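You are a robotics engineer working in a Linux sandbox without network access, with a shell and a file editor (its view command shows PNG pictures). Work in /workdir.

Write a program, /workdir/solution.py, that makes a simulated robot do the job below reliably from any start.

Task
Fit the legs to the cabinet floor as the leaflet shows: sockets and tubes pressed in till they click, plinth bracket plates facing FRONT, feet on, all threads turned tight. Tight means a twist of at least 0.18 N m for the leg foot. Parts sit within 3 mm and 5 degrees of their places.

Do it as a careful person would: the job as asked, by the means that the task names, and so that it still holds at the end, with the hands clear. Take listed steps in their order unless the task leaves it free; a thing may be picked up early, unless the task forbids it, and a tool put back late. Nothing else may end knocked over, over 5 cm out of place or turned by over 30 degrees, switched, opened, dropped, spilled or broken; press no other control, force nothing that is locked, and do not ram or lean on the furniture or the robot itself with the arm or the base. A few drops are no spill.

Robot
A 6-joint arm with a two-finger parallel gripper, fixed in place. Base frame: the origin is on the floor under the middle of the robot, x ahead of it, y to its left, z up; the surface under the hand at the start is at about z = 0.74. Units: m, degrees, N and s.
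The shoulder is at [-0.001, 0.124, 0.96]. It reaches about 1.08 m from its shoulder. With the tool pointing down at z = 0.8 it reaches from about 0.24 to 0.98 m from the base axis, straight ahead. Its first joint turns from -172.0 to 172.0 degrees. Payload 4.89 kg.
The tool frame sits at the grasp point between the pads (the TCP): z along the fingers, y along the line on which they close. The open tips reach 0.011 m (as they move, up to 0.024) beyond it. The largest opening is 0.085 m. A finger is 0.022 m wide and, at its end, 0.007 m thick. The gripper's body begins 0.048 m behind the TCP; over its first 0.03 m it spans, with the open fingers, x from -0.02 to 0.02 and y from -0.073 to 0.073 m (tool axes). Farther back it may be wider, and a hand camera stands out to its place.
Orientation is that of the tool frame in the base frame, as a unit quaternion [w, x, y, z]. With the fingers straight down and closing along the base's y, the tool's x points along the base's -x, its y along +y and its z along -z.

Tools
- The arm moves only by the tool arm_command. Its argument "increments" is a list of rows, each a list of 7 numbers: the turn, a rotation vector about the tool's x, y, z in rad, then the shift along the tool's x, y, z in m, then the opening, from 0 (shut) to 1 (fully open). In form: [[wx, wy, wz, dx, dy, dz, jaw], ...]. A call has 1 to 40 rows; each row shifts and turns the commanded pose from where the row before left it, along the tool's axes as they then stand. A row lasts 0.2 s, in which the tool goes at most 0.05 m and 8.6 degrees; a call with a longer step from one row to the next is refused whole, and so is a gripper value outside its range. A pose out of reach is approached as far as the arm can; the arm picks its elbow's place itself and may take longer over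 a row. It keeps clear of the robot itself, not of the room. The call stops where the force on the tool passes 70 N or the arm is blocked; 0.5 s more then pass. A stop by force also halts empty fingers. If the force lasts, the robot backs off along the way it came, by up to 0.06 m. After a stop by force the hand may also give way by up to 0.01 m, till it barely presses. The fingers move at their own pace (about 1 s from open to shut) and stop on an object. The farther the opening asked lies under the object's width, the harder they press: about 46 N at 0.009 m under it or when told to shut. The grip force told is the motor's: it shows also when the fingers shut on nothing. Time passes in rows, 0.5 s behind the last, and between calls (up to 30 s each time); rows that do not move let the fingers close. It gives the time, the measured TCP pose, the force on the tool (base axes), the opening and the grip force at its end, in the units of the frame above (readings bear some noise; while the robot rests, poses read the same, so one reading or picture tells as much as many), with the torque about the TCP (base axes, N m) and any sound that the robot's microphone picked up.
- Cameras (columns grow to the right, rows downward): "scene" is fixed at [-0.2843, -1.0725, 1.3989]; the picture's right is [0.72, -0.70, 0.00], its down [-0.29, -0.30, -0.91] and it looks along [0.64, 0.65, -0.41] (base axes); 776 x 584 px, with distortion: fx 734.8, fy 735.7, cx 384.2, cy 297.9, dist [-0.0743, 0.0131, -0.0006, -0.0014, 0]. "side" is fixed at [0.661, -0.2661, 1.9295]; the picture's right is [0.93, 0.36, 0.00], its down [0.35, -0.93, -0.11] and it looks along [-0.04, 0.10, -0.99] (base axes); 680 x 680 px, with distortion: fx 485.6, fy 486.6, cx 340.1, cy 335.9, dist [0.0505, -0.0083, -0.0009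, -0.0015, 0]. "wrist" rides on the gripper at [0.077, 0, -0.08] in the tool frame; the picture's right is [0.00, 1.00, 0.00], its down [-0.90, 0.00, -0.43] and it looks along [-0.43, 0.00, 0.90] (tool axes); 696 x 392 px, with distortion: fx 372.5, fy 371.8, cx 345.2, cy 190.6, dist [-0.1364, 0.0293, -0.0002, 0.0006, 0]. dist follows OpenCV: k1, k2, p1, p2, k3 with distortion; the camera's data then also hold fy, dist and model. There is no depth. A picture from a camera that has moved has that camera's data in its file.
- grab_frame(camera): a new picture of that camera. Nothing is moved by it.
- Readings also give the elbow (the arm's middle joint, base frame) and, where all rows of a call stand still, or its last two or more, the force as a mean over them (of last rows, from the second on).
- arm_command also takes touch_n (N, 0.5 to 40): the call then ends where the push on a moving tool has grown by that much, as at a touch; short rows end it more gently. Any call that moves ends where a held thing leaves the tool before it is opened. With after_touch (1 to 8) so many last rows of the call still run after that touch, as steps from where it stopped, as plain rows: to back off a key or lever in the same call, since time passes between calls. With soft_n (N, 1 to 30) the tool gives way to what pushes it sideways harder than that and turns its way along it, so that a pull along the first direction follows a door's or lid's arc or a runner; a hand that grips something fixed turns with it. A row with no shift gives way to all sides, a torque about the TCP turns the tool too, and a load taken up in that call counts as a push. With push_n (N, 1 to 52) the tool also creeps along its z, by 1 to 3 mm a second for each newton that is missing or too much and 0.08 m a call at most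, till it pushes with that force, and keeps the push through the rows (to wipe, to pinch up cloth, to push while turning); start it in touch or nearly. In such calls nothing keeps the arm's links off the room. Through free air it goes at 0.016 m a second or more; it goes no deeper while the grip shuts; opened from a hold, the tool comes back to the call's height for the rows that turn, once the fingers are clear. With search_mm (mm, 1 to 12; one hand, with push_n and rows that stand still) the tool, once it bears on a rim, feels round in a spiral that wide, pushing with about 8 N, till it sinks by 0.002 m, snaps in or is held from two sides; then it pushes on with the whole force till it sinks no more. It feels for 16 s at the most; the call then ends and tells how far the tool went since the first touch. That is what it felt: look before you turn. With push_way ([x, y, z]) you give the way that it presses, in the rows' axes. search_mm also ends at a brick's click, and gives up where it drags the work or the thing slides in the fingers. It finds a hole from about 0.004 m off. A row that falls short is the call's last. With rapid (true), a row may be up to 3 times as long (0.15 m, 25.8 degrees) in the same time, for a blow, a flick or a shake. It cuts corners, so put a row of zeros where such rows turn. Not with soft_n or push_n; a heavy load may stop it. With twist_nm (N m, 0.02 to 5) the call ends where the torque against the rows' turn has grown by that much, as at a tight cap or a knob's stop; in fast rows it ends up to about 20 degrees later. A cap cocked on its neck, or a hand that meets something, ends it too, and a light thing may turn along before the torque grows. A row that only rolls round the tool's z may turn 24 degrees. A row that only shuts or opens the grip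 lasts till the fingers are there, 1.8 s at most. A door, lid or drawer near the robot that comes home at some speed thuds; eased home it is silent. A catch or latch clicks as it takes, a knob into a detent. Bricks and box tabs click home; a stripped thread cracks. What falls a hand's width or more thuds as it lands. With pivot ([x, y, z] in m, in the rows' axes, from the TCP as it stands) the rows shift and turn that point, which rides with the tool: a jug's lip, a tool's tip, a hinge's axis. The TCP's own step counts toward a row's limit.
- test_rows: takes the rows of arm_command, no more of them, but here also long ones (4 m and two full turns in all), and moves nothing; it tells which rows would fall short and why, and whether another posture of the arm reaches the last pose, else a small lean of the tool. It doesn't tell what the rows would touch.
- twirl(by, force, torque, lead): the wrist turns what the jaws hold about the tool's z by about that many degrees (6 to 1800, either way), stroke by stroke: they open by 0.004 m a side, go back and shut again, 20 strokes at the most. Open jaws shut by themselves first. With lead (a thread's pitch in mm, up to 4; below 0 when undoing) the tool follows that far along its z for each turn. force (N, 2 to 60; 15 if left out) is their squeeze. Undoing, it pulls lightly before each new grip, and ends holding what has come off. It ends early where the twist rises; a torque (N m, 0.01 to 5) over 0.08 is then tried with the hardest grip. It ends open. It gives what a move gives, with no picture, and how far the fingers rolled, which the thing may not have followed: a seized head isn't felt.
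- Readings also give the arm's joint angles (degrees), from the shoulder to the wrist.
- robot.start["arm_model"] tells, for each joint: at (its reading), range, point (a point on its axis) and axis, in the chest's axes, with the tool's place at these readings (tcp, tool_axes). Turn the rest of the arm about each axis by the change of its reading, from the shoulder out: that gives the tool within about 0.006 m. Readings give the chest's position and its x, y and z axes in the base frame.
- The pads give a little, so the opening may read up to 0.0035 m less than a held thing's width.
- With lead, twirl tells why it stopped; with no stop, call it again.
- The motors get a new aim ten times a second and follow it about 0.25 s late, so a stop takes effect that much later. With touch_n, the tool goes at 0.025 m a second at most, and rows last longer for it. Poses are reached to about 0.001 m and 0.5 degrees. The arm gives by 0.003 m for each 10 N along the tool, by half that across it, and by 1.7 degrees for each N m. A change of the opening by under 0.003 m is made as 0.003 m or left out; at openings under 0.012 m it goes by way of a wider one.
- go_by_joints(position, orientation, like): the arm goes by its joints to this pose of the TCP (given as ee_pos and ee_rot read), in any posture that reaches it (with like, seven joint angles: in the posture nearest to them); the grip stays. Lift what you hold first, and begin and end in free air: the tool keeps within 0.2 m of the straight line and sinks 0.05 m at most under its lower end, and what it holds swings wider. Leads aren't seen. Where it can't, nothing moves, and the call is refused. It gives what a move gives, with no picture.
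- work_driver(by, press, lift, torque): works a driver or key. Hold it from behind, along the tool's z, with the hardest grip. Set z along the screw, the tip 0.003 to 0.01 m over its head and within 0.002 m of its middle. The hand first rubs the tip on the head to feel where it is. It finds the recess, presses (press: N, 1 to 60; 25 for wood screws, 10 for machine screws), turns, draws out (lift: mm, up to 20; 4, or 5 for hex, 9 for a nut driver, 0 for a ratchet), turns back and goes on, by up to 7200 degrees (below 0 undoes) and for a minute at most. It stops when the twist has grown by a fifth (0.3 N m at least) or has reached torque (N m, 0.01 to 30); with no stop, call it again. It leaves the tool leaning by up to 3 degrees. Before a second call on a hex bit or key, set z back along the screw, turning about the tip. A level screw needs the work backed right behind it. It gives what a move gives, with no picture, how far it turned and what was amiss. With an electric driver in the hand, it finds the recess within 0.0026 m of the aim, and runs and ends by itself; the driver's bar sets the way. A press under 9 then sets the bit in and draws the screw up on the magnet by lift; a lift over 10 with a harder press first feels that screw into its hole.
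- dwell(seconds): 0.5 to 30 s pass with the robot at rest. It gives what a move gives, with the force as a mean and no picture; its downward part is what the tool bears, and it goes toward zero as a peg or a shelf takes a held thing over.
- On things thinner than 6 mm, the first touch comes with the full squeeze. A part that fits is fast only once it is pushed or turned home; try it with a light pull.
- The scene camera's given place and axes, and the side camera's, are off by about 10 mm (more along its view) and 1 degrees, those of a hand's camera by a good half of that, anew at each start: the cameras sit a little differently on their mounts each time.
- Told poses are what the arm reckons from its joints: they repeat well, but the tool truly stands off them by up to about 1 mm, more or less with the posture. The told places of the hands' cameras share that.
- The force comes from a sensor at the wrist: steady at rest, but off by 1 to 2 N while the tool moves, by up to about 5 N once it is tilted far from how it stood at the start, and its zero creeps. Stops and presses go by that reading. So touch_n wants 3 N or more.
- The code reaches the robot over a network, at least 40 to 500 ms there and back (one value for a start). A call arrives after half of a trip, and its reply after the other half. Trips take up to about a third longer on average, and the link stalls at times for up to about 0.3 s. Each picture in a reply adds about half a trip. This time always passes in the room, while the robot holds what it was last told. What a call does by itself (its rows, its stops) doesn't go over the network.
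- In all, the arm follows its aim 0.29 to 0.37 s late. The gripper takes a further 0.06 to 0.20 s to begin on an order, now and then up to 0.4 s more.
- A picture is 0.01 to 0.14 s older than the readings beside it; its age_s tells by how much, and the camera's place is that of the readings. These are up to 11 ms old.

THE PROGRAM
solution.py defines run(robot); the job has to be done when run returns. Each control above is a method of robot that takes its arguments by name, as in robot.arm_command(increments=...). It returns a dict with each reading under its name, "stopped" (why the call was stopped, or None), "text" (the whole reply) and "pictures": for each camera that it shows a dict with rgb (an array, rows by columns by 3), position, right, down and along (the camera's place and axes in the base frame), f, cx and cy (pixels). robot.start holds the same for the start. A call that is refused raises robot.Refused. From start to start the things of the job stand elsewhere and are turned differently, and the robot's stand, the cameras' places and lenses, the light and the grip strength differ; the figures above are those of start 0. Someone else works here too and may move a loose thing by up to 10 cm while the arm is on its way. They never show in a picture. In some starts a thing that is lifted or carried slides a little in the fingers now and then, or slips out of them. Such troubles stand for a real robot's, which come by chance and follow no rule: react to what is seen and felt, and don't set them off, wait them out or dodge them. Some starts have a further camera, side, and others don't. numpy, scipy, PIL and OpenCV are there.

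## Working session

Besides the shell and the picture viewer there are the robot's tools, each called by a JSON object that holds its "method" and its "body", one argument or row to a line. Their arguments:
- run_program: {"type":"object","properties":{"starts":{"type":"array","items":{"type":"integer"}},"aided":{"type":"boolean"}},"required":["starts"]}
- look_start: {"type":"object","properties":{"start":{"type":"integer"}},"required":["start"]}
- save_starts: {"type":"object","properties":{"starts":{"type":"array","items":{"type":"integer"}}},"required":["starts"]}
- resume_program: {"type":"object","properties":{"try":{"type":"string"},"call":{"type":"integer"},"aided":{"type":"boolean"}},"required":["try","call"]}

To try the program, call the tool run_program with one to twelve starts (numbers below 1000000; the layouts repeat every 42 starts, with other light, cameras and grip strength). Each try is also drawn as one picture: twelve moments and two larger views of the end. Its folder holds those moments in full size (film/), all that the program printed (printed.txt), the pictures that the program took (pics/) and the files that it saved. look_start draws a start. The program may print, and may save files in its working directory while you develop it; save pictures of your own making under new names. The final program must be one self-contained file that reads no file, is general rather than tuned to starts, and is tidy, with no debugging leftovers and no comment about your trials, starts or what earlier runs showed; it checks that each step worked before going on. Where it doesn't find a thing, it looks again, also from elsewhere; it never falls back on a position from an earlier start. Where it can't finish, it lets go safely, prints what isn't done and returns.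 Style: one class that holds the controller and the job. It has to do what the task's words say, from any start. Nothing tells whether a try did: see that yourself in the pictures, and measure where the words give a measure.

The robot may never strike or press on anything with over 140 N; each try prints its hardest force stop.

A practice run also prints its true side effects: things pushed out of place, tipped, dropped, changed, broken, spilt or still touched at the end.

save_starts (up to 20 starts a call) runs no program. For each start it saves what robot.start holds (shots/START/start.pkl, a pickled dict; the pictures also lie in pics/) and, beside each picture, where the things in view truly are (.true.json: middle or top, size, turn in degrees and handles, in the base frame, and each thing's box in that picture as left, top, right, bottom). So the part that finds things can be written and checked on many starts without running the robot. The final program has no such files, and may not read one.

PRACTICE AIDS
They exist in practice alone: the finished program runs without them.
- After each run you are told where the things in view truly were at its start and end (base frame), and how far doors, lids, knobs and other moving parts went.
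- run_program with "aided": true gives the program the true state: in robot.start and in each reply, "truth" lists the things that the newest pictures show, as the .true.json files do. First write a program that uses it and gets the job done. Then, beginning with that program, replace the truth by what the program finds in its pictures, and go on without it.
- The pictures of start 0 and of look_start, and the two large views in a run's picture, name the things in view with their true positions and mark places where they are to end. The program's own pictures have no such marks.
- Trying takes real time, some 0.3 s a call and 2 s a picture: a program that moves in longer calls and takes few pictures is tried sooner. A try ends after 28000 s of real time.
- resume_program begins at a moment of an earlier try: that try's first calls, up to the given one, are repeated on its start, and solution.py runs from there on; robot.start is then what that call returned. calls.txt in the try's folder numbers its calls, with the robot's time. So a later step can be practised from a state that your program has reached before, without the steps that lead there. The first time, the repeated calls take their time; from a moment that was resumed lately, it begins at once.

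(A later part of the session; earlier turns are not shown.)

View /workdir/tmp/scene_0.png

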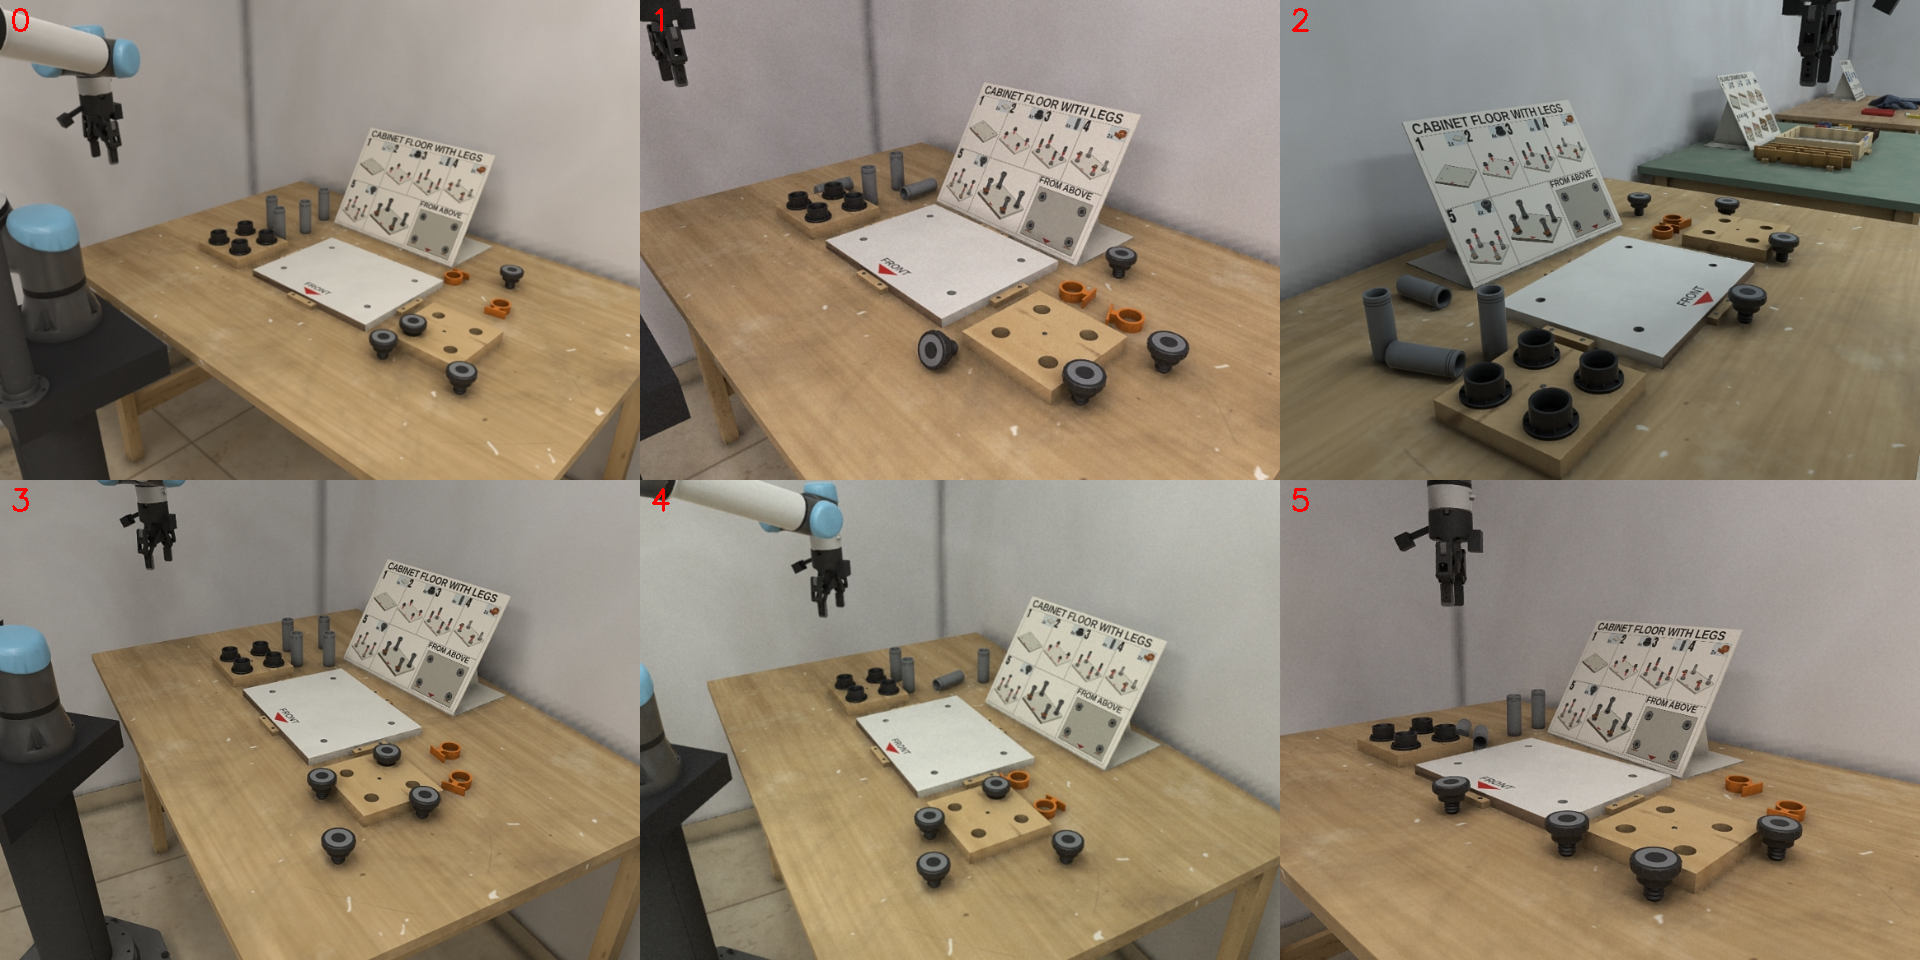

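View /workdir/tmp/side_0.png

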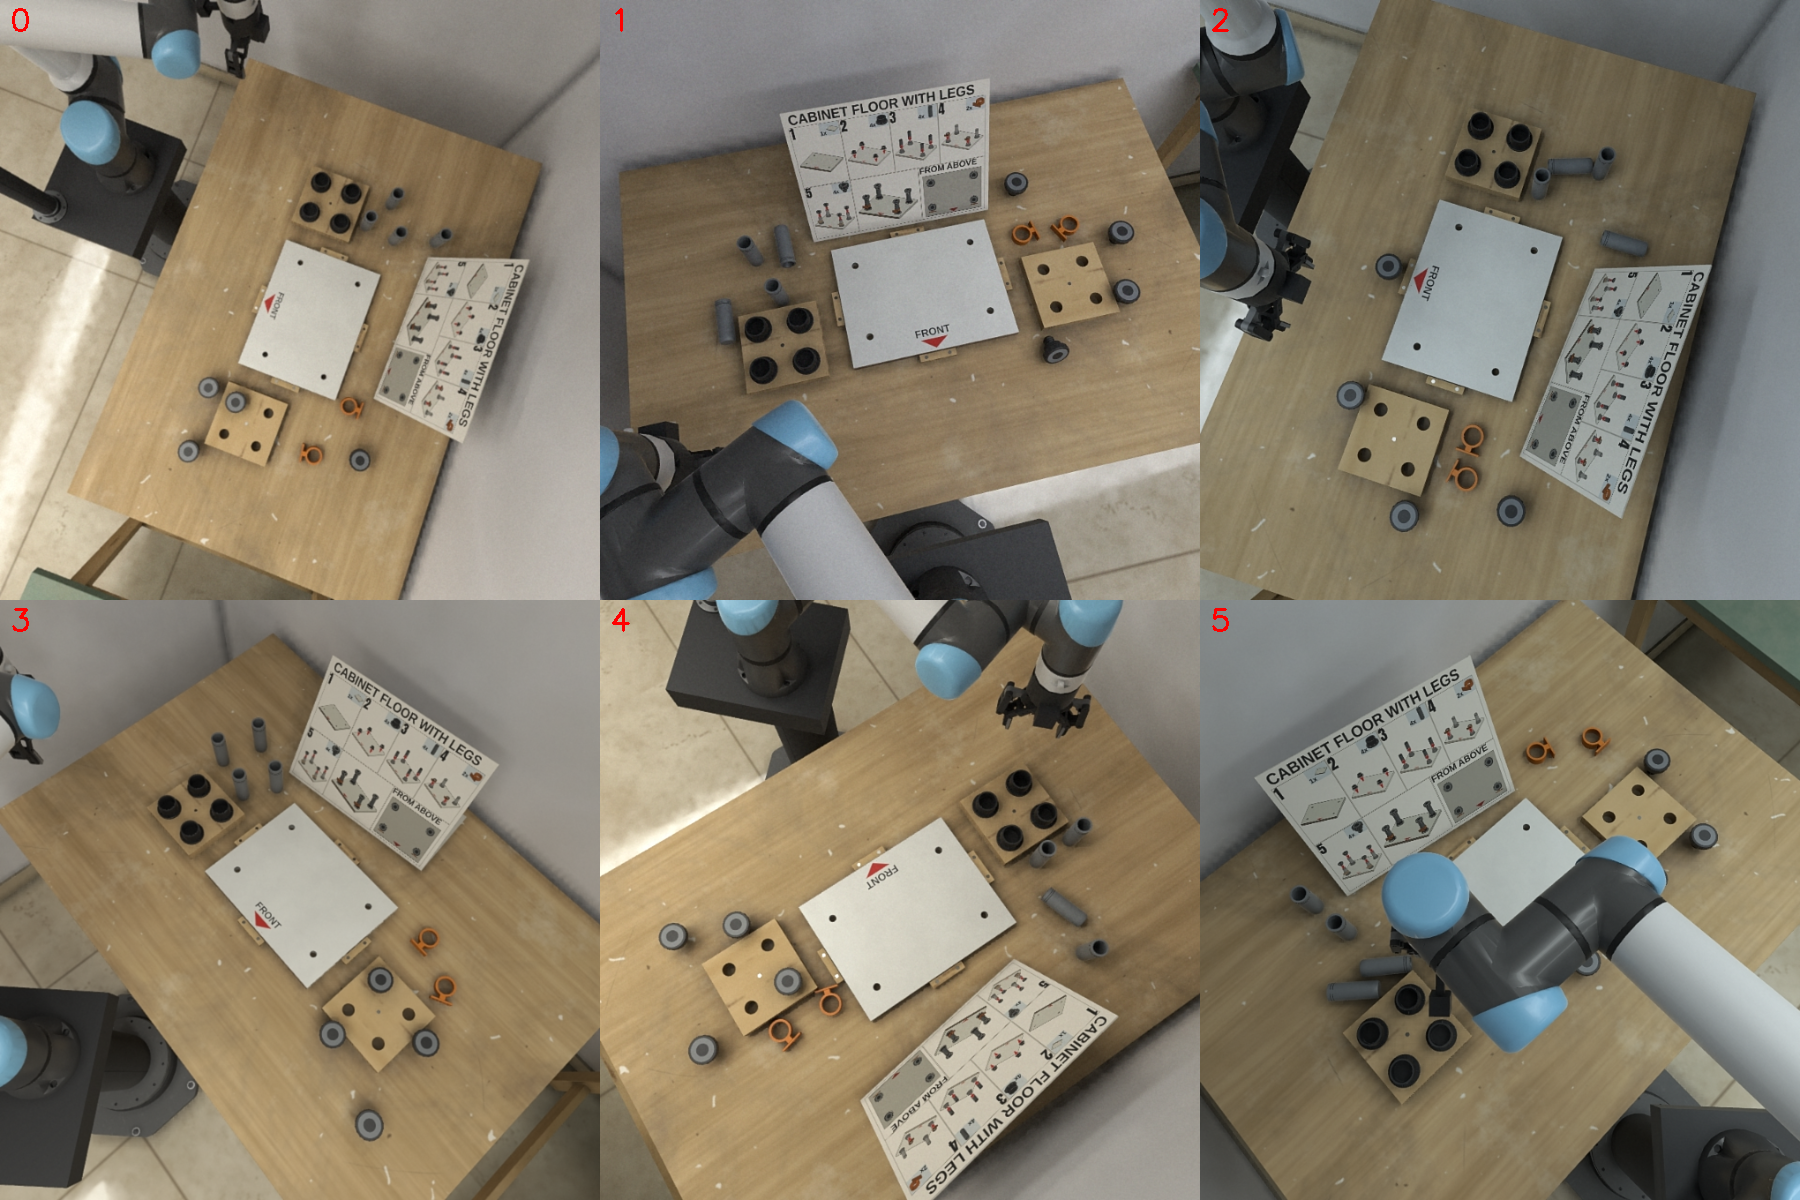

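View /workdir/tmp/scene_6.png

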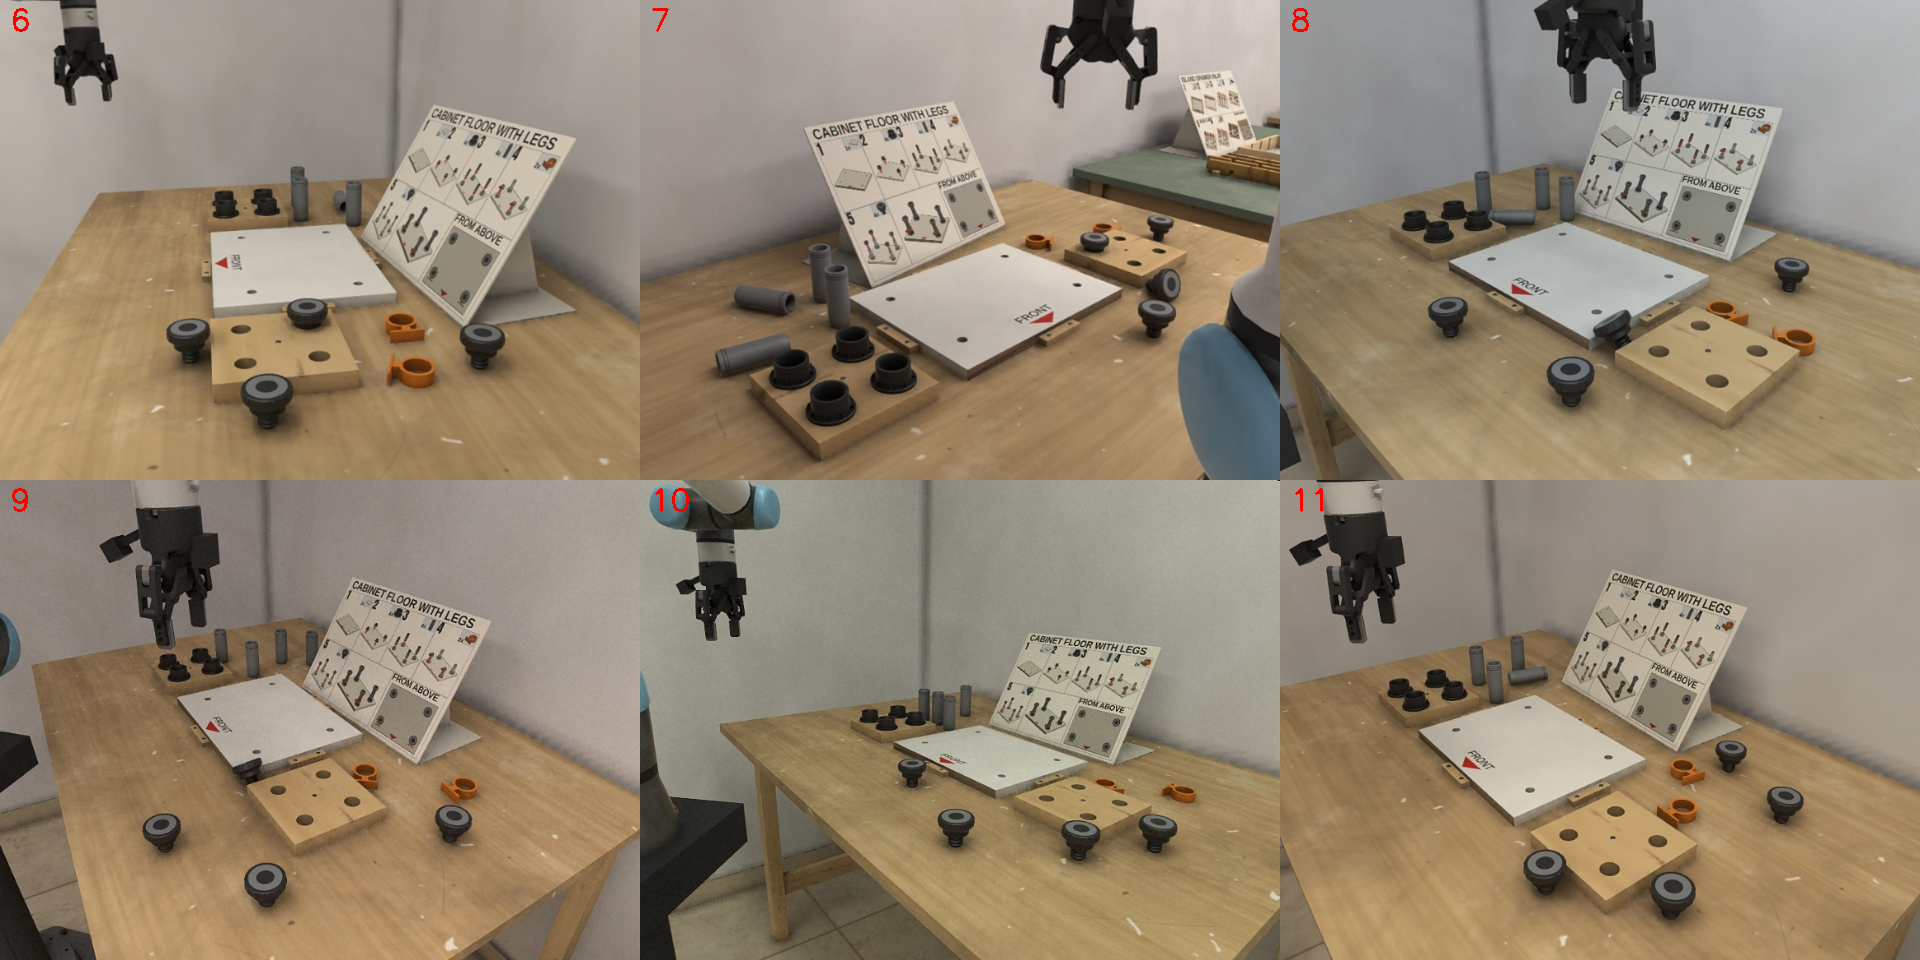

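```bash
cd /workdir && cat > tmp/truth.py <<'E'
import json,glob,numpy as np
def things(s):
    out=[]
    for f in glob.glob(f'/workdir/shots/{s}/pics/*.true.json'):
        for t in json.load(open(f))['things']:
            if not any(o['name']==t['name'] and np.allclose(o['centre'],t['centre']) for o in out): out.append(t)
    return sorted(out,key=lambda t:t['name'])
E
python3 -c "
import sys; sys.path.insert(0,'tmp')
from truth import *
from collections import Counter
for s in range(30):
    T=things(s)
    print(s,len(T),' '.join('%s:r%.2f,z%.3f,t%d'%(t['name'].split()[1][0],np.hypot(*t['centre'][:2]),t['centre'][2],t['tilt']) for t in T if t['name']!='leg socket'), [t['yaw'] for t in T if t['name']=='leg socket'], set((t['centre'][2],t['tilt']) for t in T if t['name']=='leg socket'))
print([t for t in things(1) if t['tilt']])
"
```

```text
0 14 f:r0.73,z0.768,t0 f:r0.67,z0.764,t0 f:r0.80,z0.764,t0 f:r1.04,z0.764,t0 t:r0.73,z0.787,t0 t:r0.79,z0.787,t0 t:r0.81,z0.787,t0 t:r0.93,z0.787,t0 b:r0.93,z0.749,t0 b:r0.96,z0.749,t0 [-90.0, -90.0, -90.0, -90.0] {(0.773, 0)}
1 14 f:r0.89,z0.764,t0 f:r0.94,z0.764,t0 f:r0.59,z0.759,t66 f:r0.76,z0.764,t2 t:r0.75,z0.787,t0 t:r0.76,z0.757,t90 t:r0.86,z0.757,t90 t:r0.86,z0.787,t0 b:r0.83,z0.749,t0 b:r0.88,z0.749,t0 [-90.0, -90.0, -90.0, -90.0] {(0.773, 0)}
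2 15 f:r0.69,z0.749,t0 f:r0.52,z0.764,t0 f:r0.68,z0.764,t0 f:r1.04,z0.764,t0 f:r0.93,z0.764,t0 t:r0.73,z0.787,t0 t:r0.79,z0.757,t91 t:r0.93,z0.757,t90 t:r0.85,z0.787,t0 b:r0.89,z0.749,t0 b:r0.94,z0.749,t0 [-90.0, -90.0, -90.0, -90.0] {(0.773, 0)}
3 14 f:r0.63,z0.764,t0 f:r0.75,z0.768,t0 f:r0.71,z0.764,t0 f:r0.82,z0.764,t3 t:r0.75,z0.787,t0 t:r0.81,z0.787,t0 t:r0.82,z0.787,t0 t:r0.90,z0.787,t0 b:r0.89,z0.749,t0 b:r0.89,z0.749,t0 [-45.0, -45.0, -45.0, -45.0] {(0.773, 0)}
4 15 f:r0.67,z0.749,t0 f:r0.64,z0.764,t0 f:r0.75,z0.768,t0 f:r0.88,z0.764,t0 f:r0.69,z0.764,t0 t:r0.75,z0.787,t0 t:r0.78,z0.787,t0 t:r0.85,z0.757,t90 t:r0.95,z0.787,t0 b:r0.80,z0.749,t0 b:r0.85,z0.749,t0 [-45.0, -45.0, -45.0, -45.0] {(0.773, 0)}Traceback (most recent call last):
  File "<string>", line 7, in <module>
    print(s,len(T),' '.join('%s:r%.2f,z%.3f,t%d'%(t['name'].split()[1][0],np.hypot(*t['centre'][:2]),t['centre'][2],t['tilt']) for t in T if t['name']!='leg socket'), [t['yaw'] for t in T if t['name']=='leg socket'], set((t['centre'][2],t['tilt']) for t in T if t['name']=='leg socket'))
                   ~~~~~~~~^^^^^^^^^^^^^^^^^^^^^^^^^^^^^^^^^^^^^^^^^^^^^^^^^^^^^^^^^^^^^^^^^^^^^^^^^^^^^^^^^^^^^^^^^^^^^^^^^^^^^^^^^^^^^^^^^^^^^^^^^^^^^^^^^^^^^^^^^^
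  File "<string>", line 7, in <genexpr>
    print(s,len(T),' '.join('%s:r%.2f,z%.3f,t%d'%(t['name'].split()[1][0],np.hypot(*t['centre'][:2]),t['centre'][2],t['tilt']) for t in T if t['name']!='leg socket'), [t['yaw'] for t in T if t['name']=='leg socket'], set((t['centre'][2],t['tilt']) for t in T if t['name']=='leg socket'))
                                                  ~~~~~~~~~~~~~~~~~^^^
IndexError: list index out of range
```

```bash
cd /workdir && python3 -c "
import sys; sys.path.insert(0,'tmp')
from truth import *
from collections import Counter
N={'leg foot':'f','leg tube':'t','plinth bracket':'b'}
for s in range(30):
    T=things(s)
    print(s,len(T),' '.join('%s%.2f%s'%(N[t['name']],np.hypot(*t['centre'][:2]),('/t%d'%t['tilt'] if t['tilt'] else '')) for t in T if t['name'] in N), set(t['yaw'] for t in T if t['name']=='leg socket'), set((t['centre'][2],t['tilt']) for t in T if t['name']=='leg socket'))
seen=set()
for s in range(30):
    for t in things(s):
        if t['name'] not in N and t['name'] not in seen: print(s,t); seen.add(t['name'])
print([t for t in things(1) if t['tilt']])
"
```

```text
0 14 f0.73 f0.67 f0.80 f1.04 t0.73 t0.79 t0.81 t0.93 b0.93 b0.96 {-90.0} {(0.773, 0)}
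1 14 f0.89 f0.94 f0.59/t66 f0.76/t2 t0.75 t0.76/t90 t0.86/t90 t0.86 b0.83 b0.88 {-90.0} {(0.773, 0)}
2 15 f0.52 f0.68 f1.04 f0.93 t0.73 t0.79/t91 t0.93/t90 t0.85 b0.89 b0.94 {-90.0} {(0.773, 0)}
3 14 f0.63 f0.75 f0.71 f0.82/t3 t0.75 t0.81 t0.82 t0.90 b0.89 b0.89 {-45.0} {(0.773, 0)}
4 15 f0.64 f0.75 f0.88 f0.69 t0.75 t0.78 t0.85/t90 t0.95 b0.80 b0.85 {-45.0} {(0.773, 0)}
5 16 f0.85 f0.48 f0.60 f0.68 t0.75/t90 t0.78/t90 t0.86 t0.95 b0.95 b0.94 {-45.0} {(0.773, 0)}
6 14 f0.69 f0.82 f0.84 f1.05 t0.86 t0.91 t0.95 t0.99/t90 b0.94 b0.97 {-45.0} {(0.773, 0)}
7 15 f0.92 f0.80 f0.52 f0.66/t66 t0.77 t0.77/t90 t0.85 t0.90/t90 b0.90 b0.95 {-45.0} {(0.773, 0)}
8 15 f0.43 f0.97 f0.63/t36 f0.55 t0.77/t90 t0.80 t0.86 t0.89 b0.81 b0.87 {-90.0} {(0.773, 0)}
9 14 f0.53 f0.95 f0.72 f0.62/t36 t0.76 t0.77 t0.88 t0.94 b0.83 b1.00 {-45.0} {(0.773, 0)}
10 14 f0.51 f0.53 f0.68 f0.81 t0.89 t0.94 t0.92 t1.06 b0.86 b0.98 {-45.0} {(0.773, 0)}
11 15 f1.01 f0.81 f0.64 f0.99 t0.75 t0.80 t0.88/t90 t0.91 b0.91 b0.86 {-45.0} {(0.773, 0)}
12 15 f0.51 f0.98 f0.63 f0.76 t0.73 t0.78 t0.83 t0.88/t90 b0.90 b0.86 {-45.0} {(0.773, 0)}
13 14 f0.92 f0.44 f0.91 f0.60/t66 t0.76 t0.83/t90 t0.85 t0.92/t90 b0.82 b0.82 {-90.0} {(0.773, 0)}
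14 15 f0.58 f0.71/t36 f0.85/t66 f0.91 t0.74/t90 t0.78/t90 t0.87 t0.90 b0.91 b1.02 {-90.0} {(0.773, 0)}
15 15 f0.87 f0.55 f0.76 f0.95 t0.76/t90 t0.77/t90 t0.88 t0.90 b0.89 b0.96 {-90.0} {(0.773, 0)}
16 15 f0.63 f0.74 f0.47 f0.49 t0.83 t0.88 t0.93 t0.89 b0.92 b0.98 {-45.0} {(0.773, 0)}
17 14 f0.65 f0.70 f0.78 f0.93 t0.88/t90 t0.91 t0.96 t1.04/t90 b0.94 b0.94 {-45.0} {(0.773, 0)}
18 15 f0.56/t66 f0.91 f0.72 f0.60/t66 t0.76 t0.81/t90 t0.84 t0.88/t90 b0.83 b0.85 {-90.0} {(0.773, 0)}
19 14 f0.87 f0.61 f0.70 f0.45 t0.93 t0.86 t1.00 t0.95 b0.83 b0.93 {-45.0} {(0.773, 0)}
20 15 f0.73/t66 f0.80 f0.60 f0.65/t64 t0.84/t90 t0.88 t0.92 t1.02/t90 b0.83 b0.94 {-45.0} {(0.773, 0)}
21 15 f0.75 f0.79/t66 f0.65/t66 f0.55 t0.88 t0.94/t90 t1.04 t0.94 b0.89 b0.91 {-45.0} {(0.773, 0)}
22 15 f0.98 f0.96 f0.65 f0.90 t0.91 t0.88/t90 t0.88/t90 t1.00/t90 b0.88 b0.86 {-45.0} {(0.773, 0)}
23 14 f0.97 f0.57 f0.77 f0.90/t66 t0.75/t90 t0.76/t90 t0.83/t90 t0.95/t90 b0.90 b1.02 {-45.0} {(0.773, 0)}
24 15 f0.52 f0.75 f0.58 f0.80 t0.75/t90 t0.79 t0.96/t90 t0.83 b0.93 b0.89 {-90.0} {(0.773, 0)}
25 15 f0.62 f0.52 f0.76 f0.84 t0.82 t0.84/t90 t1.00/t90 t0.91 b0.84 b0.90 {-45.0} {(0.773, 0)}
26 14 f0.61/t66 f0.73 f0.70 f0.80 t0.81 t0.82/t90 t0.76 t0.94/t90 b0.93 b0.84 {-45.0} {(0.773, 0)}
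27 15 f0.90 f0.46 f0.45 f0.69 t0.89 t0.79 t0.86 t1.03/t90 b0.76 b0.83 {-45.0} {(0.773, 0)}
28 15 f0.52 f0.97 f0.59 f0.84 t0.84/t90 t0.93/t90 t0.92 t1.04 b0.80 b0.90 {-45.0} {(0.773, 0)}
29 15 f1.10 f0.61 f0.99 f0.78 t0.75 t0.76 t0.81/t90 t0.90 b0.91 b1.03 {-45.0} {(0.773, 0)}
0 {'name': 'leg socket', 'centre': [0.56, 0.165, 0.773], 'size': [0.058, 0.058, 0.039], 'yaw': -90.0, 'tilt': 0, 'foot_top_z': [0.754, 0.793], 'box': [220, 280, 269, 330]}
2 {'name': 'cabinet floor', 'centre': [0.665, -0.2, 0.749], 'size': [0.364, 0.28, 0.018], 'yaw': -90.0, 'tilt': 0, 'foot_top_z': [0.74, 0.758], 'box': [297, 156, 589, 335]}
5 {'name': 'leaflet', 'centre': [0.744, 0.619, 0.873], 'size': [0.42, 0.193, 0.265], 'yaw': -54.0, 'tilt': 0, 'foot_top_z': [0.74, 1.005], 'box': [288, 221, 625, 415]}
[{'name': 'leg foot', 'centre': [0.478, -0.341, 0.759], 'size': [0.054, 0.051, 0.048], 'yaw': 93.0, 'tilt': 66, 'foot_top_z': [0.725, 0.792]}, {'name': 'leg foot', 'centre': [0.556, -0.525, 0.764], 'size': [0.054, 0.051, 0.048], 'yaw': 69.0, 'tilt': 2, 'foot_top_z': [0.739, 0.789]}, {'name': 'leg tube', 'centre': [0.687, 0.335, 0.757], 'size': [0.034, 0.034, 0.095], 'yaw': 1.0, 'tilt': 90, 'foot_top_z': [0.74, 0.774], 'box': [353, 298, 378, 363]}, {'name': 'leg tube', 'centre': [0.839, 0.184, 0.757], 'size': [0.034, 0.034, 0.095], 'yaw': -178.0, 'tilt': 90, 'foot_top_z': [0.74, 0.774], 'box': [255, 369, 284, 415]}]
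```

```bash
cd /workdir && cat > tmp/lay.py <<'E'
import sys; sys.path.insert(0,'tmp')
from truth import *
import cv2
img=np.full((1000,1500,3),255,np.uint8)
def px(p): return (int(750-p[1]*1000),int(500-p[0]*1000))
for s in range(30):
    T=things(s)
    S=[t for t in T if t['name']=='leg socket']
    c=np.mean([t['centre'][:2] for t in S],0); a=np.radians(S[0]['yaw']+90)
    R=np.array([[np.cos(a),-np.sin(a)],[np.sin(a),np.cos(a)]])
    o=c-R@np.array([-0.06,0.32])
    F=[t for t in T if t['name']=='cabinet floor']
    L=[t for t in T if t['name']=='leaflet']
    print(s,np.round(o,3),np.degrees(a),[(np.round(R.T@(np.array(f['centre'][:2])-o),3),f['yaw']-S[0]['yaw'],f['size']) for f in F+L])
    for t in T:
        p=R.T@(np.array(t['centre'][:2])-o)
        col={'leg foot':(0,0,0),'leg tube':(200,0,0),'plinth bracket':(0,128,255),'leg socket':(0,150,0)}.get(t['name'])
        if col is None: continue
        if t['name']=='leg tube' and t['tilt']>45:
            y=np.radians(t['yaw'])-a; d=np.array([np.cos(y),np.sin(y)])*.0475
            cv2.line(img,px(p-d),px(p+d),col,2); cv2.circle(img,px(p+d),3,col,-1)
        else:
            if t['tilt']>10: col=(0,0,255)
            cv2.circle(img,px(p),int(t['size'][0]*500),col,1)
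        if t['name']!='leg socket': cv2.putText(img,str(s),(px(p)[0]-8,px(p)[1]+4),0,.4,col,1)
cv2.rectangle(img,px((-.14,-.182)),px((.14,.182)),(99,99,99),2)
for y in(.32,-.32): cv2.rectangle(img,px((-.06-.085,y-.085)),px((-.06+.085,y+.085)),(0,99,150),2)
cv2.imwrite('tmp/lay.png',img)
E
python3 tmp/lay.py
```

```text
0 [ 0.665 -0.2  ] 0.0 []
1 [ 0.665 -0.1  ] 0.0 []
2 [ 0.665 -0.2  ] 0.0 [(array([0., 0.]), 0.0, [0.364, 0.28, 0.018])]
3 [0.541 0.399] 45.0 []
4 [0.541 0.399] 45.0 [(array([0., 0.]), 0.0, [0.364, 0.28, 0.018])]
5 [0.541 0.399] 45.0 [(array([0., 0.]), 0.0, [0.364, 0.28, 0.018]), (array([0.299, 0.012]), -9.0, [0.42, 0.193, 0.265])]
6 [0.576 0.505] 45.0 []
7 [0.612 0.329] 45.0 [(array([ 0., -0.]), 0.0, [0.364, 0.28, 0.018])]
8 [ 0.665 -0.1  ] 0.0 [(array([ 0., -0.]), 0.0, [0.364, 0.28, 0.018])]
9 [0.541 0.399] 45.0 []
10 [0.506 0.576] 45.0 []
11 [0.541 0.399] 45.0 [(array([0., 0.]), 0.0, [0.364, 0.28, 0.018])]
12 [0.541 0.399] 45.0 [(array([0., 0.]), 0.0, [0.364, 0.28, 0.018])]
13 [ 0.665 -0.   ] 0.0 []
14 [ 0.665 -0.2  ] 0.0 [(array([0., 0.]), 0.0, [0.364, 0.28, 0.018])]
15 [ 0.665 -0.2  ] 0.0 [(array([0., 0.]), 0.0, [0.364, 0.28, 0.018])]
16 [0.47  0.541] 45.0 [(array([-0.,  0.]), 0.0, [0.364, 0.28, 0.018])]
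17 [0.541 0.541] 45.0 []
18 [ 0.665 -0.   ] 0.0 [(array([0., 0.]), 0.0, [0.364, 0.28, 0.018])]
19 [0.47  0.541] 45.0 []
20 [0.506 0.505] 45.0 [(array([0.001, 0.   ]), 0.0, [0.364, 0.28, 0.018])]
21 [0.435 0.576] 45.0 [(array([-0., -0.]), 0.0, [0.364, 0.28, 0.018])]
22 [0.541 0.47 ] 45.0 [(array([-0., -0.]), 0.0, [0.364, 0.28, 0.018])]
23 [0.612 0.329] 45.0 []
24 [ 0.665 -0.1  ] 0.0 [(array([ 0., -0.]), 0.0, [0.364, 0.28, 0.018])]
25 [0.541 0.47 ] 45.0 [(array([-0., -0.]), 0.0, [0.364, 0.28, 0.018])]
26 [0.506 0.435] 45.0 []
27 [0.399 0.541] 45.0 [(array([ 0., -0.]), 0.0, [0.364, 0.28, 0.018])]
28 [0.47  0.541] 45.0 [(array([-0.,  0.]), 0.0, [0.364, 0.28, 0.018])]
29 [0.682 0.258] 45.0 [(array([-0.,  0.]), 0.0, [0.364, 0.28, 0.018])]
```

View /workdir/tmp/lay.png

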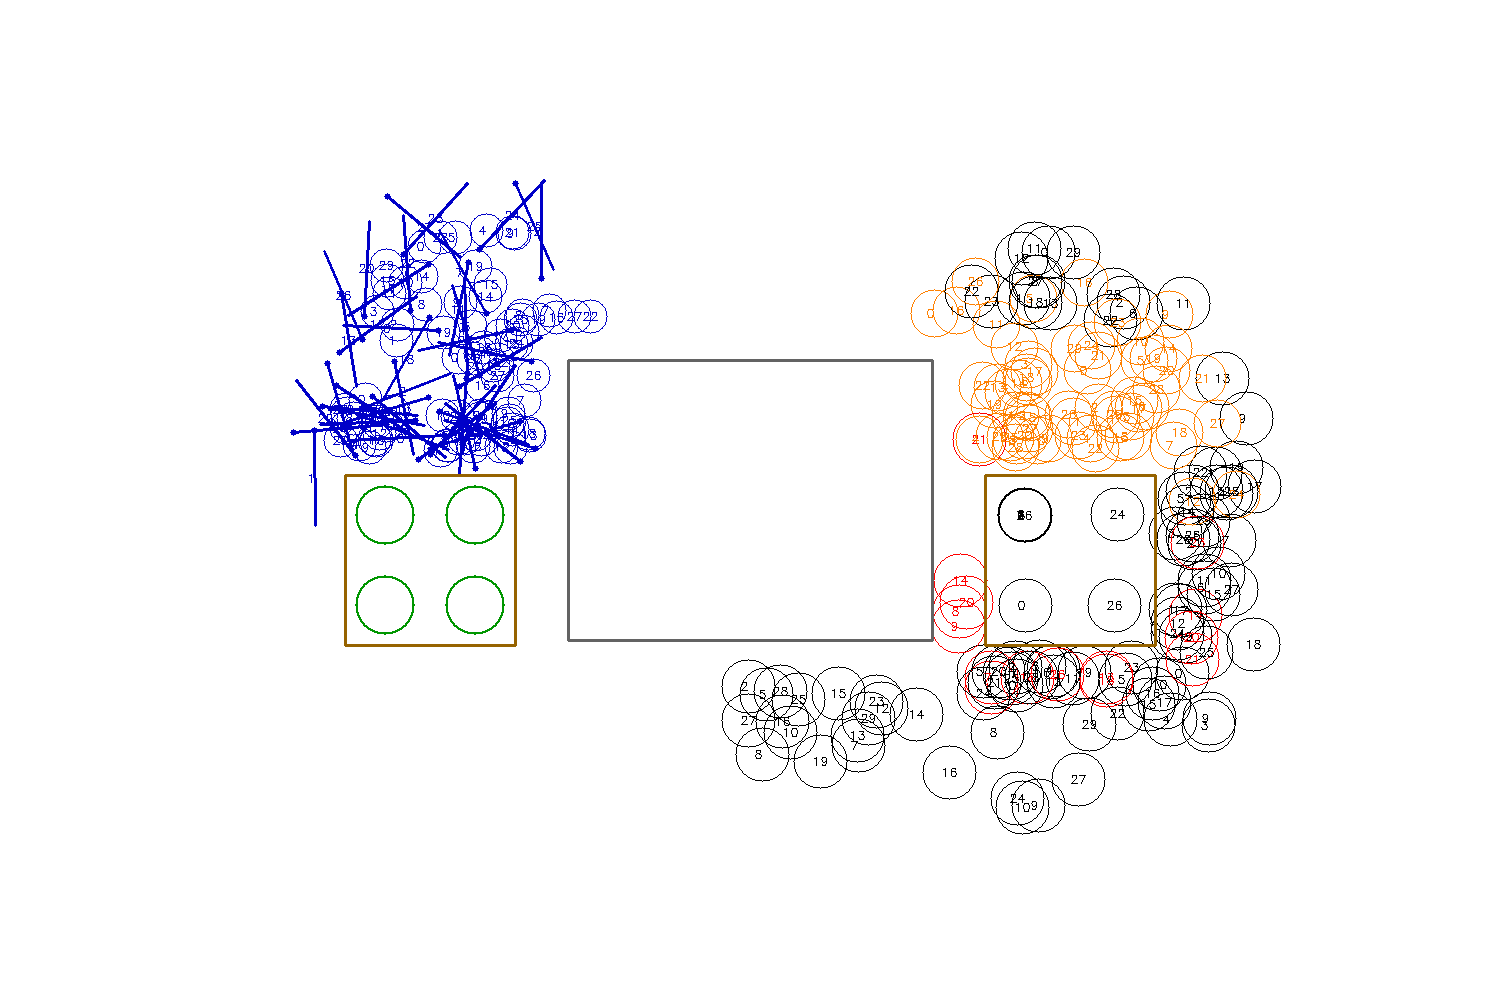

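```bash
cd /workdir && mkdir -p dev && cat > dev/base.py <<'E'
import numpy as np, cv2, pickle, time
from scipy.spatial.transform import Rotation as Rot
def Rz(a): return Rot.from_euler('z',a,degrees=True).as_matrix()
def Ry(a): return Rot.from_euler('y',a,degrees=True).as_matrix()
def Rx(a): return Rot.from_euler('x',a,degrees=True).as_matrix()
DOWN=np.diag([-1.,1,-1])
def ori(yaw,tilt=0): return Rz(yaw)@DOWN@Ry(tilt)
class B:
    def __init__(s,robot):
        s.r=robot; s.last=robot.start; s.jaw=min(1,s.last['opening']/.085)
        if s.last['finger_force']>5: s.jaw=0
    @property
    def p(s): return np.array(s.last['ee_pos'])
    @property
    def R(s):
        w,x,y,z=s.last['ee_rot']; return Rot.from_quat([x,y,z,w]).as_matrix()
    def show(s,tag=''):
        l=s.last
        known=('clock','ee_pos','ee_rot','wrist_force','moment','opening','finger_force','joint angles','elbow','chest position','chest axes')
        extra=[t for t in l['text'].split('\n') if not t.startswith(known)]
        print(tag,'t',l['clock'],'p',l['ee_pos'],'F',l['wrist_force'],'M',l['moment'],'o',l['opening'],'g',l['finger_force'],'stop',l['stopped'],extra)
    def cmd(s,rows,**k):
        s.last=s.r.arm_command(increments=[[float(v) for v in r] for r in rows],**k); return s.last
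    def rows(s,p,R=None,step=.045,turn=8):
        p0,R0=s.p,s.R
        if R is None: R=R0
        w=Rot.from_matrix(R0.T@R).as_rotvec(); d=np.array(p)-p0
        n=int(max(1,np.ceil(np.linalg.norm(d)/step),np.ceil(np.degrees(np.linalg.norm(w))/turn)))
        return [[*(w/n),*((R0@Rot.from_rotvec(w*i/n).as_matrix()).T@d/n),s.jaw] for i in range(n)]
    def go(s,p,R=None,step=.045,turn=8,**k):
        rows=s.rows(p,R,step,turn)
        for i in range(0,len(rows),40):
            s.cmd(rows[i:i+40],**k)
            if s.last['stopped']: break
    def grip(s,w):
        s.jaw=w/.085; s.cmd([[0]*6+[s.jaw]])
    def still(s,n=2,**k): s.cmd([[0]*6+[s.jaw]]*n,**k)
    def pic(s,c='wrist'):
        s.fr=s.r.grab_frame(camera=c); return s.fr
    def look(s,pt,dist,yaw,tilt):
        R=ori(yaw,tilt); along=R@np.array([-.43,0,.9029]); cam=np.array(pt)-along*dist
        s.go(cam-R@np.array([.077,0,-.08]),R); return s.pic()
E
cat > dev/e1.py <<'E'
def run(robot):
    b=B(robot)
    print(robot.start.keys()); print(robot.start['truth'])
    b.go([.5,0,1.1],ori(0)); b.show(); print(b.last.keys(), b.last['pictures'].keys()); print(b.last['text'])
    b.go([.55,-.1,1.2],ori(40,-25)); b.show(); print(b.last['ee_rot'],Rot.from_matrix(ori(40,-25)).as_quat(),b.last['joint angles'])
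    b.still(); b.show()
    f=b.pic(); print(f.keys(), f['text'])
    b.look([.93,-.1,.87],.33,0,-25); b.show()
    b.look([.93,-.2,.86],.22,0,-25); b.show()
    b.look([.93,-.03,.88],.22,0,-25); b.show()
    b.look([.665,-.1,.76],.4,0,25); b.show()
    b.look([.56,.175,.78],.19,0,0); b.show()
    b.go(b.p+[0,0,.1])
    b.look([.687,.335,.757],.22,0,0); b.show()
    b.look([.79,.2,.757],.25,0,0); b.show()
    b.go([.5,-.1,1.0])
    b.look([.478,-.341,.76],.19,0,0); b.show()
    b.look([.556,-.525,.76],.19,0,0); b.show()
    b.look([.73,-.43,.76],.19,0,0); b.show()
    b.go([.4,-.5,1.05],ori(0)); b.show()
    for y in (0,-45,-90,-135,45,90):
        b.go([.4,-.5,1.0],ori(y)); b.show(); b.pic('scene')
E
cat dev/base.py dev/e1.py > solution.py
```

```text
(no output)
```

{"method": "run_program", "body": {
  "starts": [1],
  "aided": true
}}

```text
start 1: the program ran to its end; ended at 61 s after 39 calls; force stops 0; side effects: none; picture: runs/003_start1/film.png
truly, at the start (base frame, m): plinth bracket middle [0.75, -0.365, 0.749], turned 10.0 degrees; plinth bracket middle [0.746, -0.466, 0.749], turned -155.0 degrees; leg socket middle [0.56, 0.265, 0.773], turned -90.0 degrees; leg tube middle [0.715, 0.21, 0.787], turned -101.0 degrees; leg foot middle [0.692, -0.565, 0.764], turned 173.0 degrees; leg socket middle [0.65, 0.265, 0.773], turned -90.0 degrees; leg tube middle [0.687, 0.335, 0.757], turned 1.0 degrees; leg foot middle [0.867, -0.373, 0.764], turned 17.0 degrees; leg socket middle [0.56, 0.175, 0.773], turned -90.0 degrees; leg tube middle [0.839, 0.184, 0.757], turned -178.0 degrees; leg foot middle [0.478, -0.341, 0.759], turned 93.0 degrees; leg socket middle [0.65, 0.175, 0.773], turned -90.0 degrees; leg tube middle [0.825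, 0.254, 0.787], turned -110.0 degrees; leg foot middle [0.556, -0.525, 0.764], turned 69.0 degrees
truly, at the end (base frame, m): plinth bracket middle [0.75, -0.365, 0.749], turned 10.0 degrees; plinth bracket middle [0.746, -0.466, 0.749], turned -155.0 degrees; leg socket middle [0.56, 0.265, 0.773], turned -90.0 degrees; leg tube middle [0.715, 0.21, 0.787], turned -101.0 degrees; leg foot middle [0.692, -0.565, 0.764], turned 173.0 degrees; leg socket middle [0.65, 0.265, 0.773], turned -90.0 degrees; leg tube middle [0.687, 0.335, 0.757], turned 1.0 degrees; leg foot middle [0.867, -0.373, 0.764], turned 17.0 degrees; leg socket middle [0.56, 0.175, 0.773], turned -90.0 degrees; leg tube middle [0.839, 0.184, 0.757], turned -178.0 degrees; leg foot middle [0.478, -0.341, 0.759], turned 93.0 degrees; leg socket middle [0.65, 0.175, 0.773], turned -90.0 degrees; leg tube middle [0.825, 0.254, 0.787], turned -110.0 degrees; leg foot middle [0.556, -0.525, 0.764], turned 69.0 degrees
, 0.01] o 0.0853 g 0.1 stop None ["joints allow a turn about the tool's z of: [190.0, -150.0]"]
 t 20.9 p [0.5539, 0.1752, 0.8729] F [-0.2, -0.6, 1.3] M [0.1, -0.02, 0.0] o 0.0853 g 0.0 stop None ["joints allow a turn about the tool's z of: [170.0, -180.0]"]
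 t 25.4 p [0.6693, 0.335, 0.8748] F [0.2, -0.5, 0.1] M [0.09, 0.02, -0.02] o 0.0853 g 0.0 stop None ["joints allow a turn about the tool's z of: [150.0, -190.0]"]
 t 27.9 p [0.7595, 0.2001, 0.9032] F [-0.2, 0.1, 0.7] M [-0.01, -0.01, 0.0] o 0.0853 g 0.0 stop None ["joints allow a turn about the tool's z of: [170.0, -180.0]"]
 t 34.0 p [0.4734, -0.3419, 0.8522] F [-0.1, 0.2, 0.7] M [-0.03, -0.01, 0.0] o 0.0853 g 0.1 stop None ["joints allow a turn about the tool's z of: [230.0, -120.0]"]
 t 36.8 p [0.551, -0.5251, 0.8513] F [0.2, 0.5, 0.8] M [-0.08, 0.04, 0.0] o 0.0853 g 0.0 stop None ["joints allow a turn about the tool's z of: [230.0, -110.0]"]
 t 39.5 p [0.7255, -0.4302, 0.8515] F [-0.1, -0.2, 1.0] M [0.03, -0.02, -0.01] o 0.0853 g 0.1 stop None ["joints allow a turn about the tool's z of: [210.0, -130.0]"]
 t 43.0 p [0.3995, -0.4996, 1.0488] F [0.5, 0.0, 0.4] M [0.0, 0.08, -0.01] o 0.0853 g 0.1 stop None ["joints allow a turn about the tool's z of: [240.0, -100.0]"]
 t 44.5 p [0.3999, -0.4998, 1.0001] F [0.6, 0.0, 1.4] M [0.0, 0.08, 0.0] o 0.0853 g 0.0 stop None ["joints allow a turn about the tool's z of: [240.0, -100.0]"]
 t 47.5 p [0.4, -0.4996, 0.9999] F [0.7, 0.2, 1.4] M [-0.01, 0.1, 0.01] o 0.0853 g 0.1 stop None ["joints allow a turn about the tool's z of: [190.0, -150.0]"]
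 t 50.4 p [0.4001, -0.4996, 0.9998] F [0.5, -0.5, 1.5] M [0.08, 0.09, 0.0] o 0.0853 g 0.0 stop None ["joints allow a turn about the tool's z of: [150.0, -190.0]"]
 t 53.5 p [0.4001, -0.5008, 0.9998] F [0.3, -0.1, 0.8] M [0.02, 0.05, -0.01] o 0.0853 g 0.1 stop None ["joints allow a turn about the tool's z of: [100.0, -240.0]"]
 t 58.4 p [0.3986, -0.501, 0.9996] F [0.4, -0.2, 0.6] M [0.04, 0.07, 0.01] o 0.0853 g 0.1 stop None ['out of reach, approached as far as the arm can: row 15 (row 15: joint 6 at its end (1 is at the shoulder); short by 0.001 m and 8.0 degrees)', "joints allow a turn about the tool's z of: [0.0, -350.0]"]
 t 60.3 p [0.3979, -0.5019, 0.9997] F [0.8, -0.3, 0.5] M [0.05, 0.13, 0.0] o 0.0853 g 0.1 stop None ['out of reach, approached as far as the arm can: row 1 (row 1: joint 6 at its end (1 is at the shoulder); short by 0.001 m and 6.0 degrees)', "joints allow a turn about the tool's z of: [0.0, -350.0]"]
```

```bash
cd /workdir/runs/003_start1 && ls . pics film | head -90 | tr '\n' ' '; head -c 5000 printed.txt | cut -c1-700; head -5 calls.txt | cut -c1-300
```

```text
.: calls.txt film film.png pics printed.txt solution.py  film: 00_0s.png 01_6s.png 02_18s.png 03_23s.png 04_32s.png 05_37s.png 06_45s.png 07_48s.png 08_51s.png 09_54s.png 10_61s.png 11_61s.png  pics: 000_scene.json 000_scene.png 000_side.json 000_side.png 000_wrist.json 000_wrist.png 005_wrist.json 005_wrist.png 007_wrist.json 007_wrist.png 010_wrist.json 010_wrist.png 012_wrist.json 012_wrist.png 015_wrist.json 015_wrist.png 017_wrist.json 017_wrist.png 021_wrist.json 021_wrist.png 023_wrist.json 023_wrist.png 027_wrist.json 027_wrist.png 030_wrist.json 030_wrist.png 032_wrist.json 032_wrist.png 036_scene.json 036_scene.png 038_scene.json 038_scene.png 040_scene.json 040_scene.png 042_scene.json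 042_scene.png 044_scene.json 044_scene.png 046_scene.json 046_scene.png dict_keys(['stopped', 'text', 'clock', 'ee_pos', 'ee_rot', 'wrist_force', 'moment', 'opening', 'finger_force', 'joint angles', 'elbow', 'chest position', 'chest axes', 'truth', 'pictures', 'arm_model'])
[{'name': 'plinth bracket', 'centre': [0.75, -0.365, 0.749], 'size': [0.048, 0.055, 0.018], 'yaw': 10.0, 'tilt': 0, 'foot_top_z': [0.74, 0.758]}, {'name': 'plinth bracket', 'centre': [0.746, -0.466, 0.749], 'size': [0.048, 0.055, 0.018], 'yaw': -155.0, 'tilt': 0, 'foot_top_z': [0.74, 0.758]}, {'name': 'leg socket', 'centre': [0.56, 0.265, 0.773], 'size': [0.058, 0.058, 0.039], 'yaw': -90.0, 'tilt': 0, 'foot_top_z': [0.754, 0.793]}, {'name': 'leg tube', 'centre': [0.715, 0.21, 0.787], 'size': [0.034, 0.034, 0.095], 'yaw': -101.0, 'tilt': 0, 'foot_top_z': [0.74, 0.835]}, {'name': 'leg foot', 'centre': [0.692, -0.565, 0.764], 'size': [0.054, 0.051, 0.048], 'yaw': 173.0, 'tilt': 0, 'foot_top_z':
 t 2.5 p [0.4994, -0.0004, 1.0999] F [0.0, 0.2, 0.6] M [-0.03, 0.01, -0.01] o 0.0853 g 0.1 stop None ["joints allow a turn about the tool's z of: [190.0, -150.0]"]
dict_keys(['stopped', 'text', 'clock', 'ee_pos', 'ee_rot', 'wrist_force', 'moment', 'opening', 'finger_force', 'joint angles', 'elbow', "joints allow a turn about the tool's z of", 'chest position', 'chest axes', 'truth', 'pictures']) dict_keys([])
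clock: 2.5
ee_pos: [0.4994, -0.0004, 1.0999]
ee_rot: [-0.001, -0.001, 1.0, 0.0]
wrist_force: [0.0, 0.2, 0.6]
moment: [-0.03, 0.01, -0.01]
opening: 0.0853
finger_force: 0.1
joint angles: [-17.8, -9.7, 0.0, 105.0, 95.2, 90.0, -17.9]
elbow: [-0.0061, 0.0281, 1.3788]
joints allow a turn about the tool's z of: [190.0, -150.0]
chest position: [0.0001, -0.0001, 0.9599]
chest axes: [[1.0, -0.0001, 0.0], [0.0001, 1.0, 0.0], [0.0, 0.0, 1.0]]
 t 4.8 p [0.5498, -0.1, 1.1995] F [-1.4, -1.1, -1.2] M [0.19, -0.25, -0.03] o 0.0853 g 0.0 stop None ["joints allow a turn about the tool's z of: [250.0, -90.0]"]
[0.206, -0.333, 0.917, 0.071] [-0.3339129   0.91741815  0.07402671  0.20338671] [-39.6, -9.4, 0.0, 95.1, 90.9, 65.3, -78.3]
 t 6.4 p [0.5497, -0.0999, 1.1996] F [-1.4, -1.0, -1.4] M [0.18, -0.25, -0.04] o 0.0853 g 0.0 stop None ['mean force: [-1.36, -1.12, -1.28]', "joints allow a turn about the tool's z of: [250.0, -90.0]"]
dict_keys(['stopped', 'text', 'taken', 'truth', 'pictures']) taken
 t 9.5 p [0.7784, -0.0984, 1.0396] F [-2.3, -1.3, -1.0] M [0.17, -0.38, 0.06] o 0.0853 g 0.1 stop None ["joints allow a turn about the tool's z of: [190.0, -150.0]"]
 t 12.0 p [0.8637, -0.2007, 0.9599] F [-1.4, -0.7, -1.4] M [0.1, -0.28, 0.03] o 0.0853 g 0.0 stop None ["joints allow a turn about the tool's z of: [200.0, -150.0]"]
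 t 14.6 p [0.865, -0.0297, 0.98] F [-1.4, -1.3, -0.6] M [0.2, -0.24, 0.07] o 0.0853 g 0.1 stop None ["joints allow a turn about the tool's z of: [180.0, -160.0]"]
 t 17.6 p [0.6975, -0.1004, 1.0544] F [1.5, 0.0, 1.8] M [0.0, 0.12, 0.01] o 0.0853 g 0.1 stop None ["joints allow a turn about the tool's z of: [190.0, -150.0]"]
 t 20.9 p [0.5539, 0.1752, 0.8729] F [-0.2, -0.6, 1.3] M [0.1, -0.02, 0.0] o 0.0853 g 0.0 stop None ["joints allow a turn about the tool's z of: [170.0, -180.0]"]
 t 25.4 p [0.6693, 0.335, 0.8748] F [0.2, -0.5, 0.1] M [0.09, 0.02, -0.02] o 0.0853 g 0.0 stop None ["joints allow a turn about the tool's z of: [150.0, -190.0]"]
 t 27.9 p [0.7595, 0.2001, 0.9032] F [-0.2, 0.1, 0.7] M [-0.01, -0.01, 0.0] o 0.0853 g 0.0 stop None ["joints allow a turn about the tool's z of: [170.0, -180.0]"]
 t 34.0 p [0.4734, -0.3419, 0.8522] F [-0.1, 0.2, 0.7] M [-0.03, -0.01, 0.0] o 0.0853 g 0.1 stop None ["joints allow a turn about the tool's z of: [230.0, -120.0]"]
 t 36.8 p [0.551, -0.5251, 0.8513] F [0.2, 0.5, 0.8] M [-0.08, 0.04, 0.0] o 0.0853 g 0.0 st
1 2.5 s arm_command
2 4.8 s arm_command
3 6.4 s arm_command
4 6.8 s grab_frame
5 9.5 s arm_command
```

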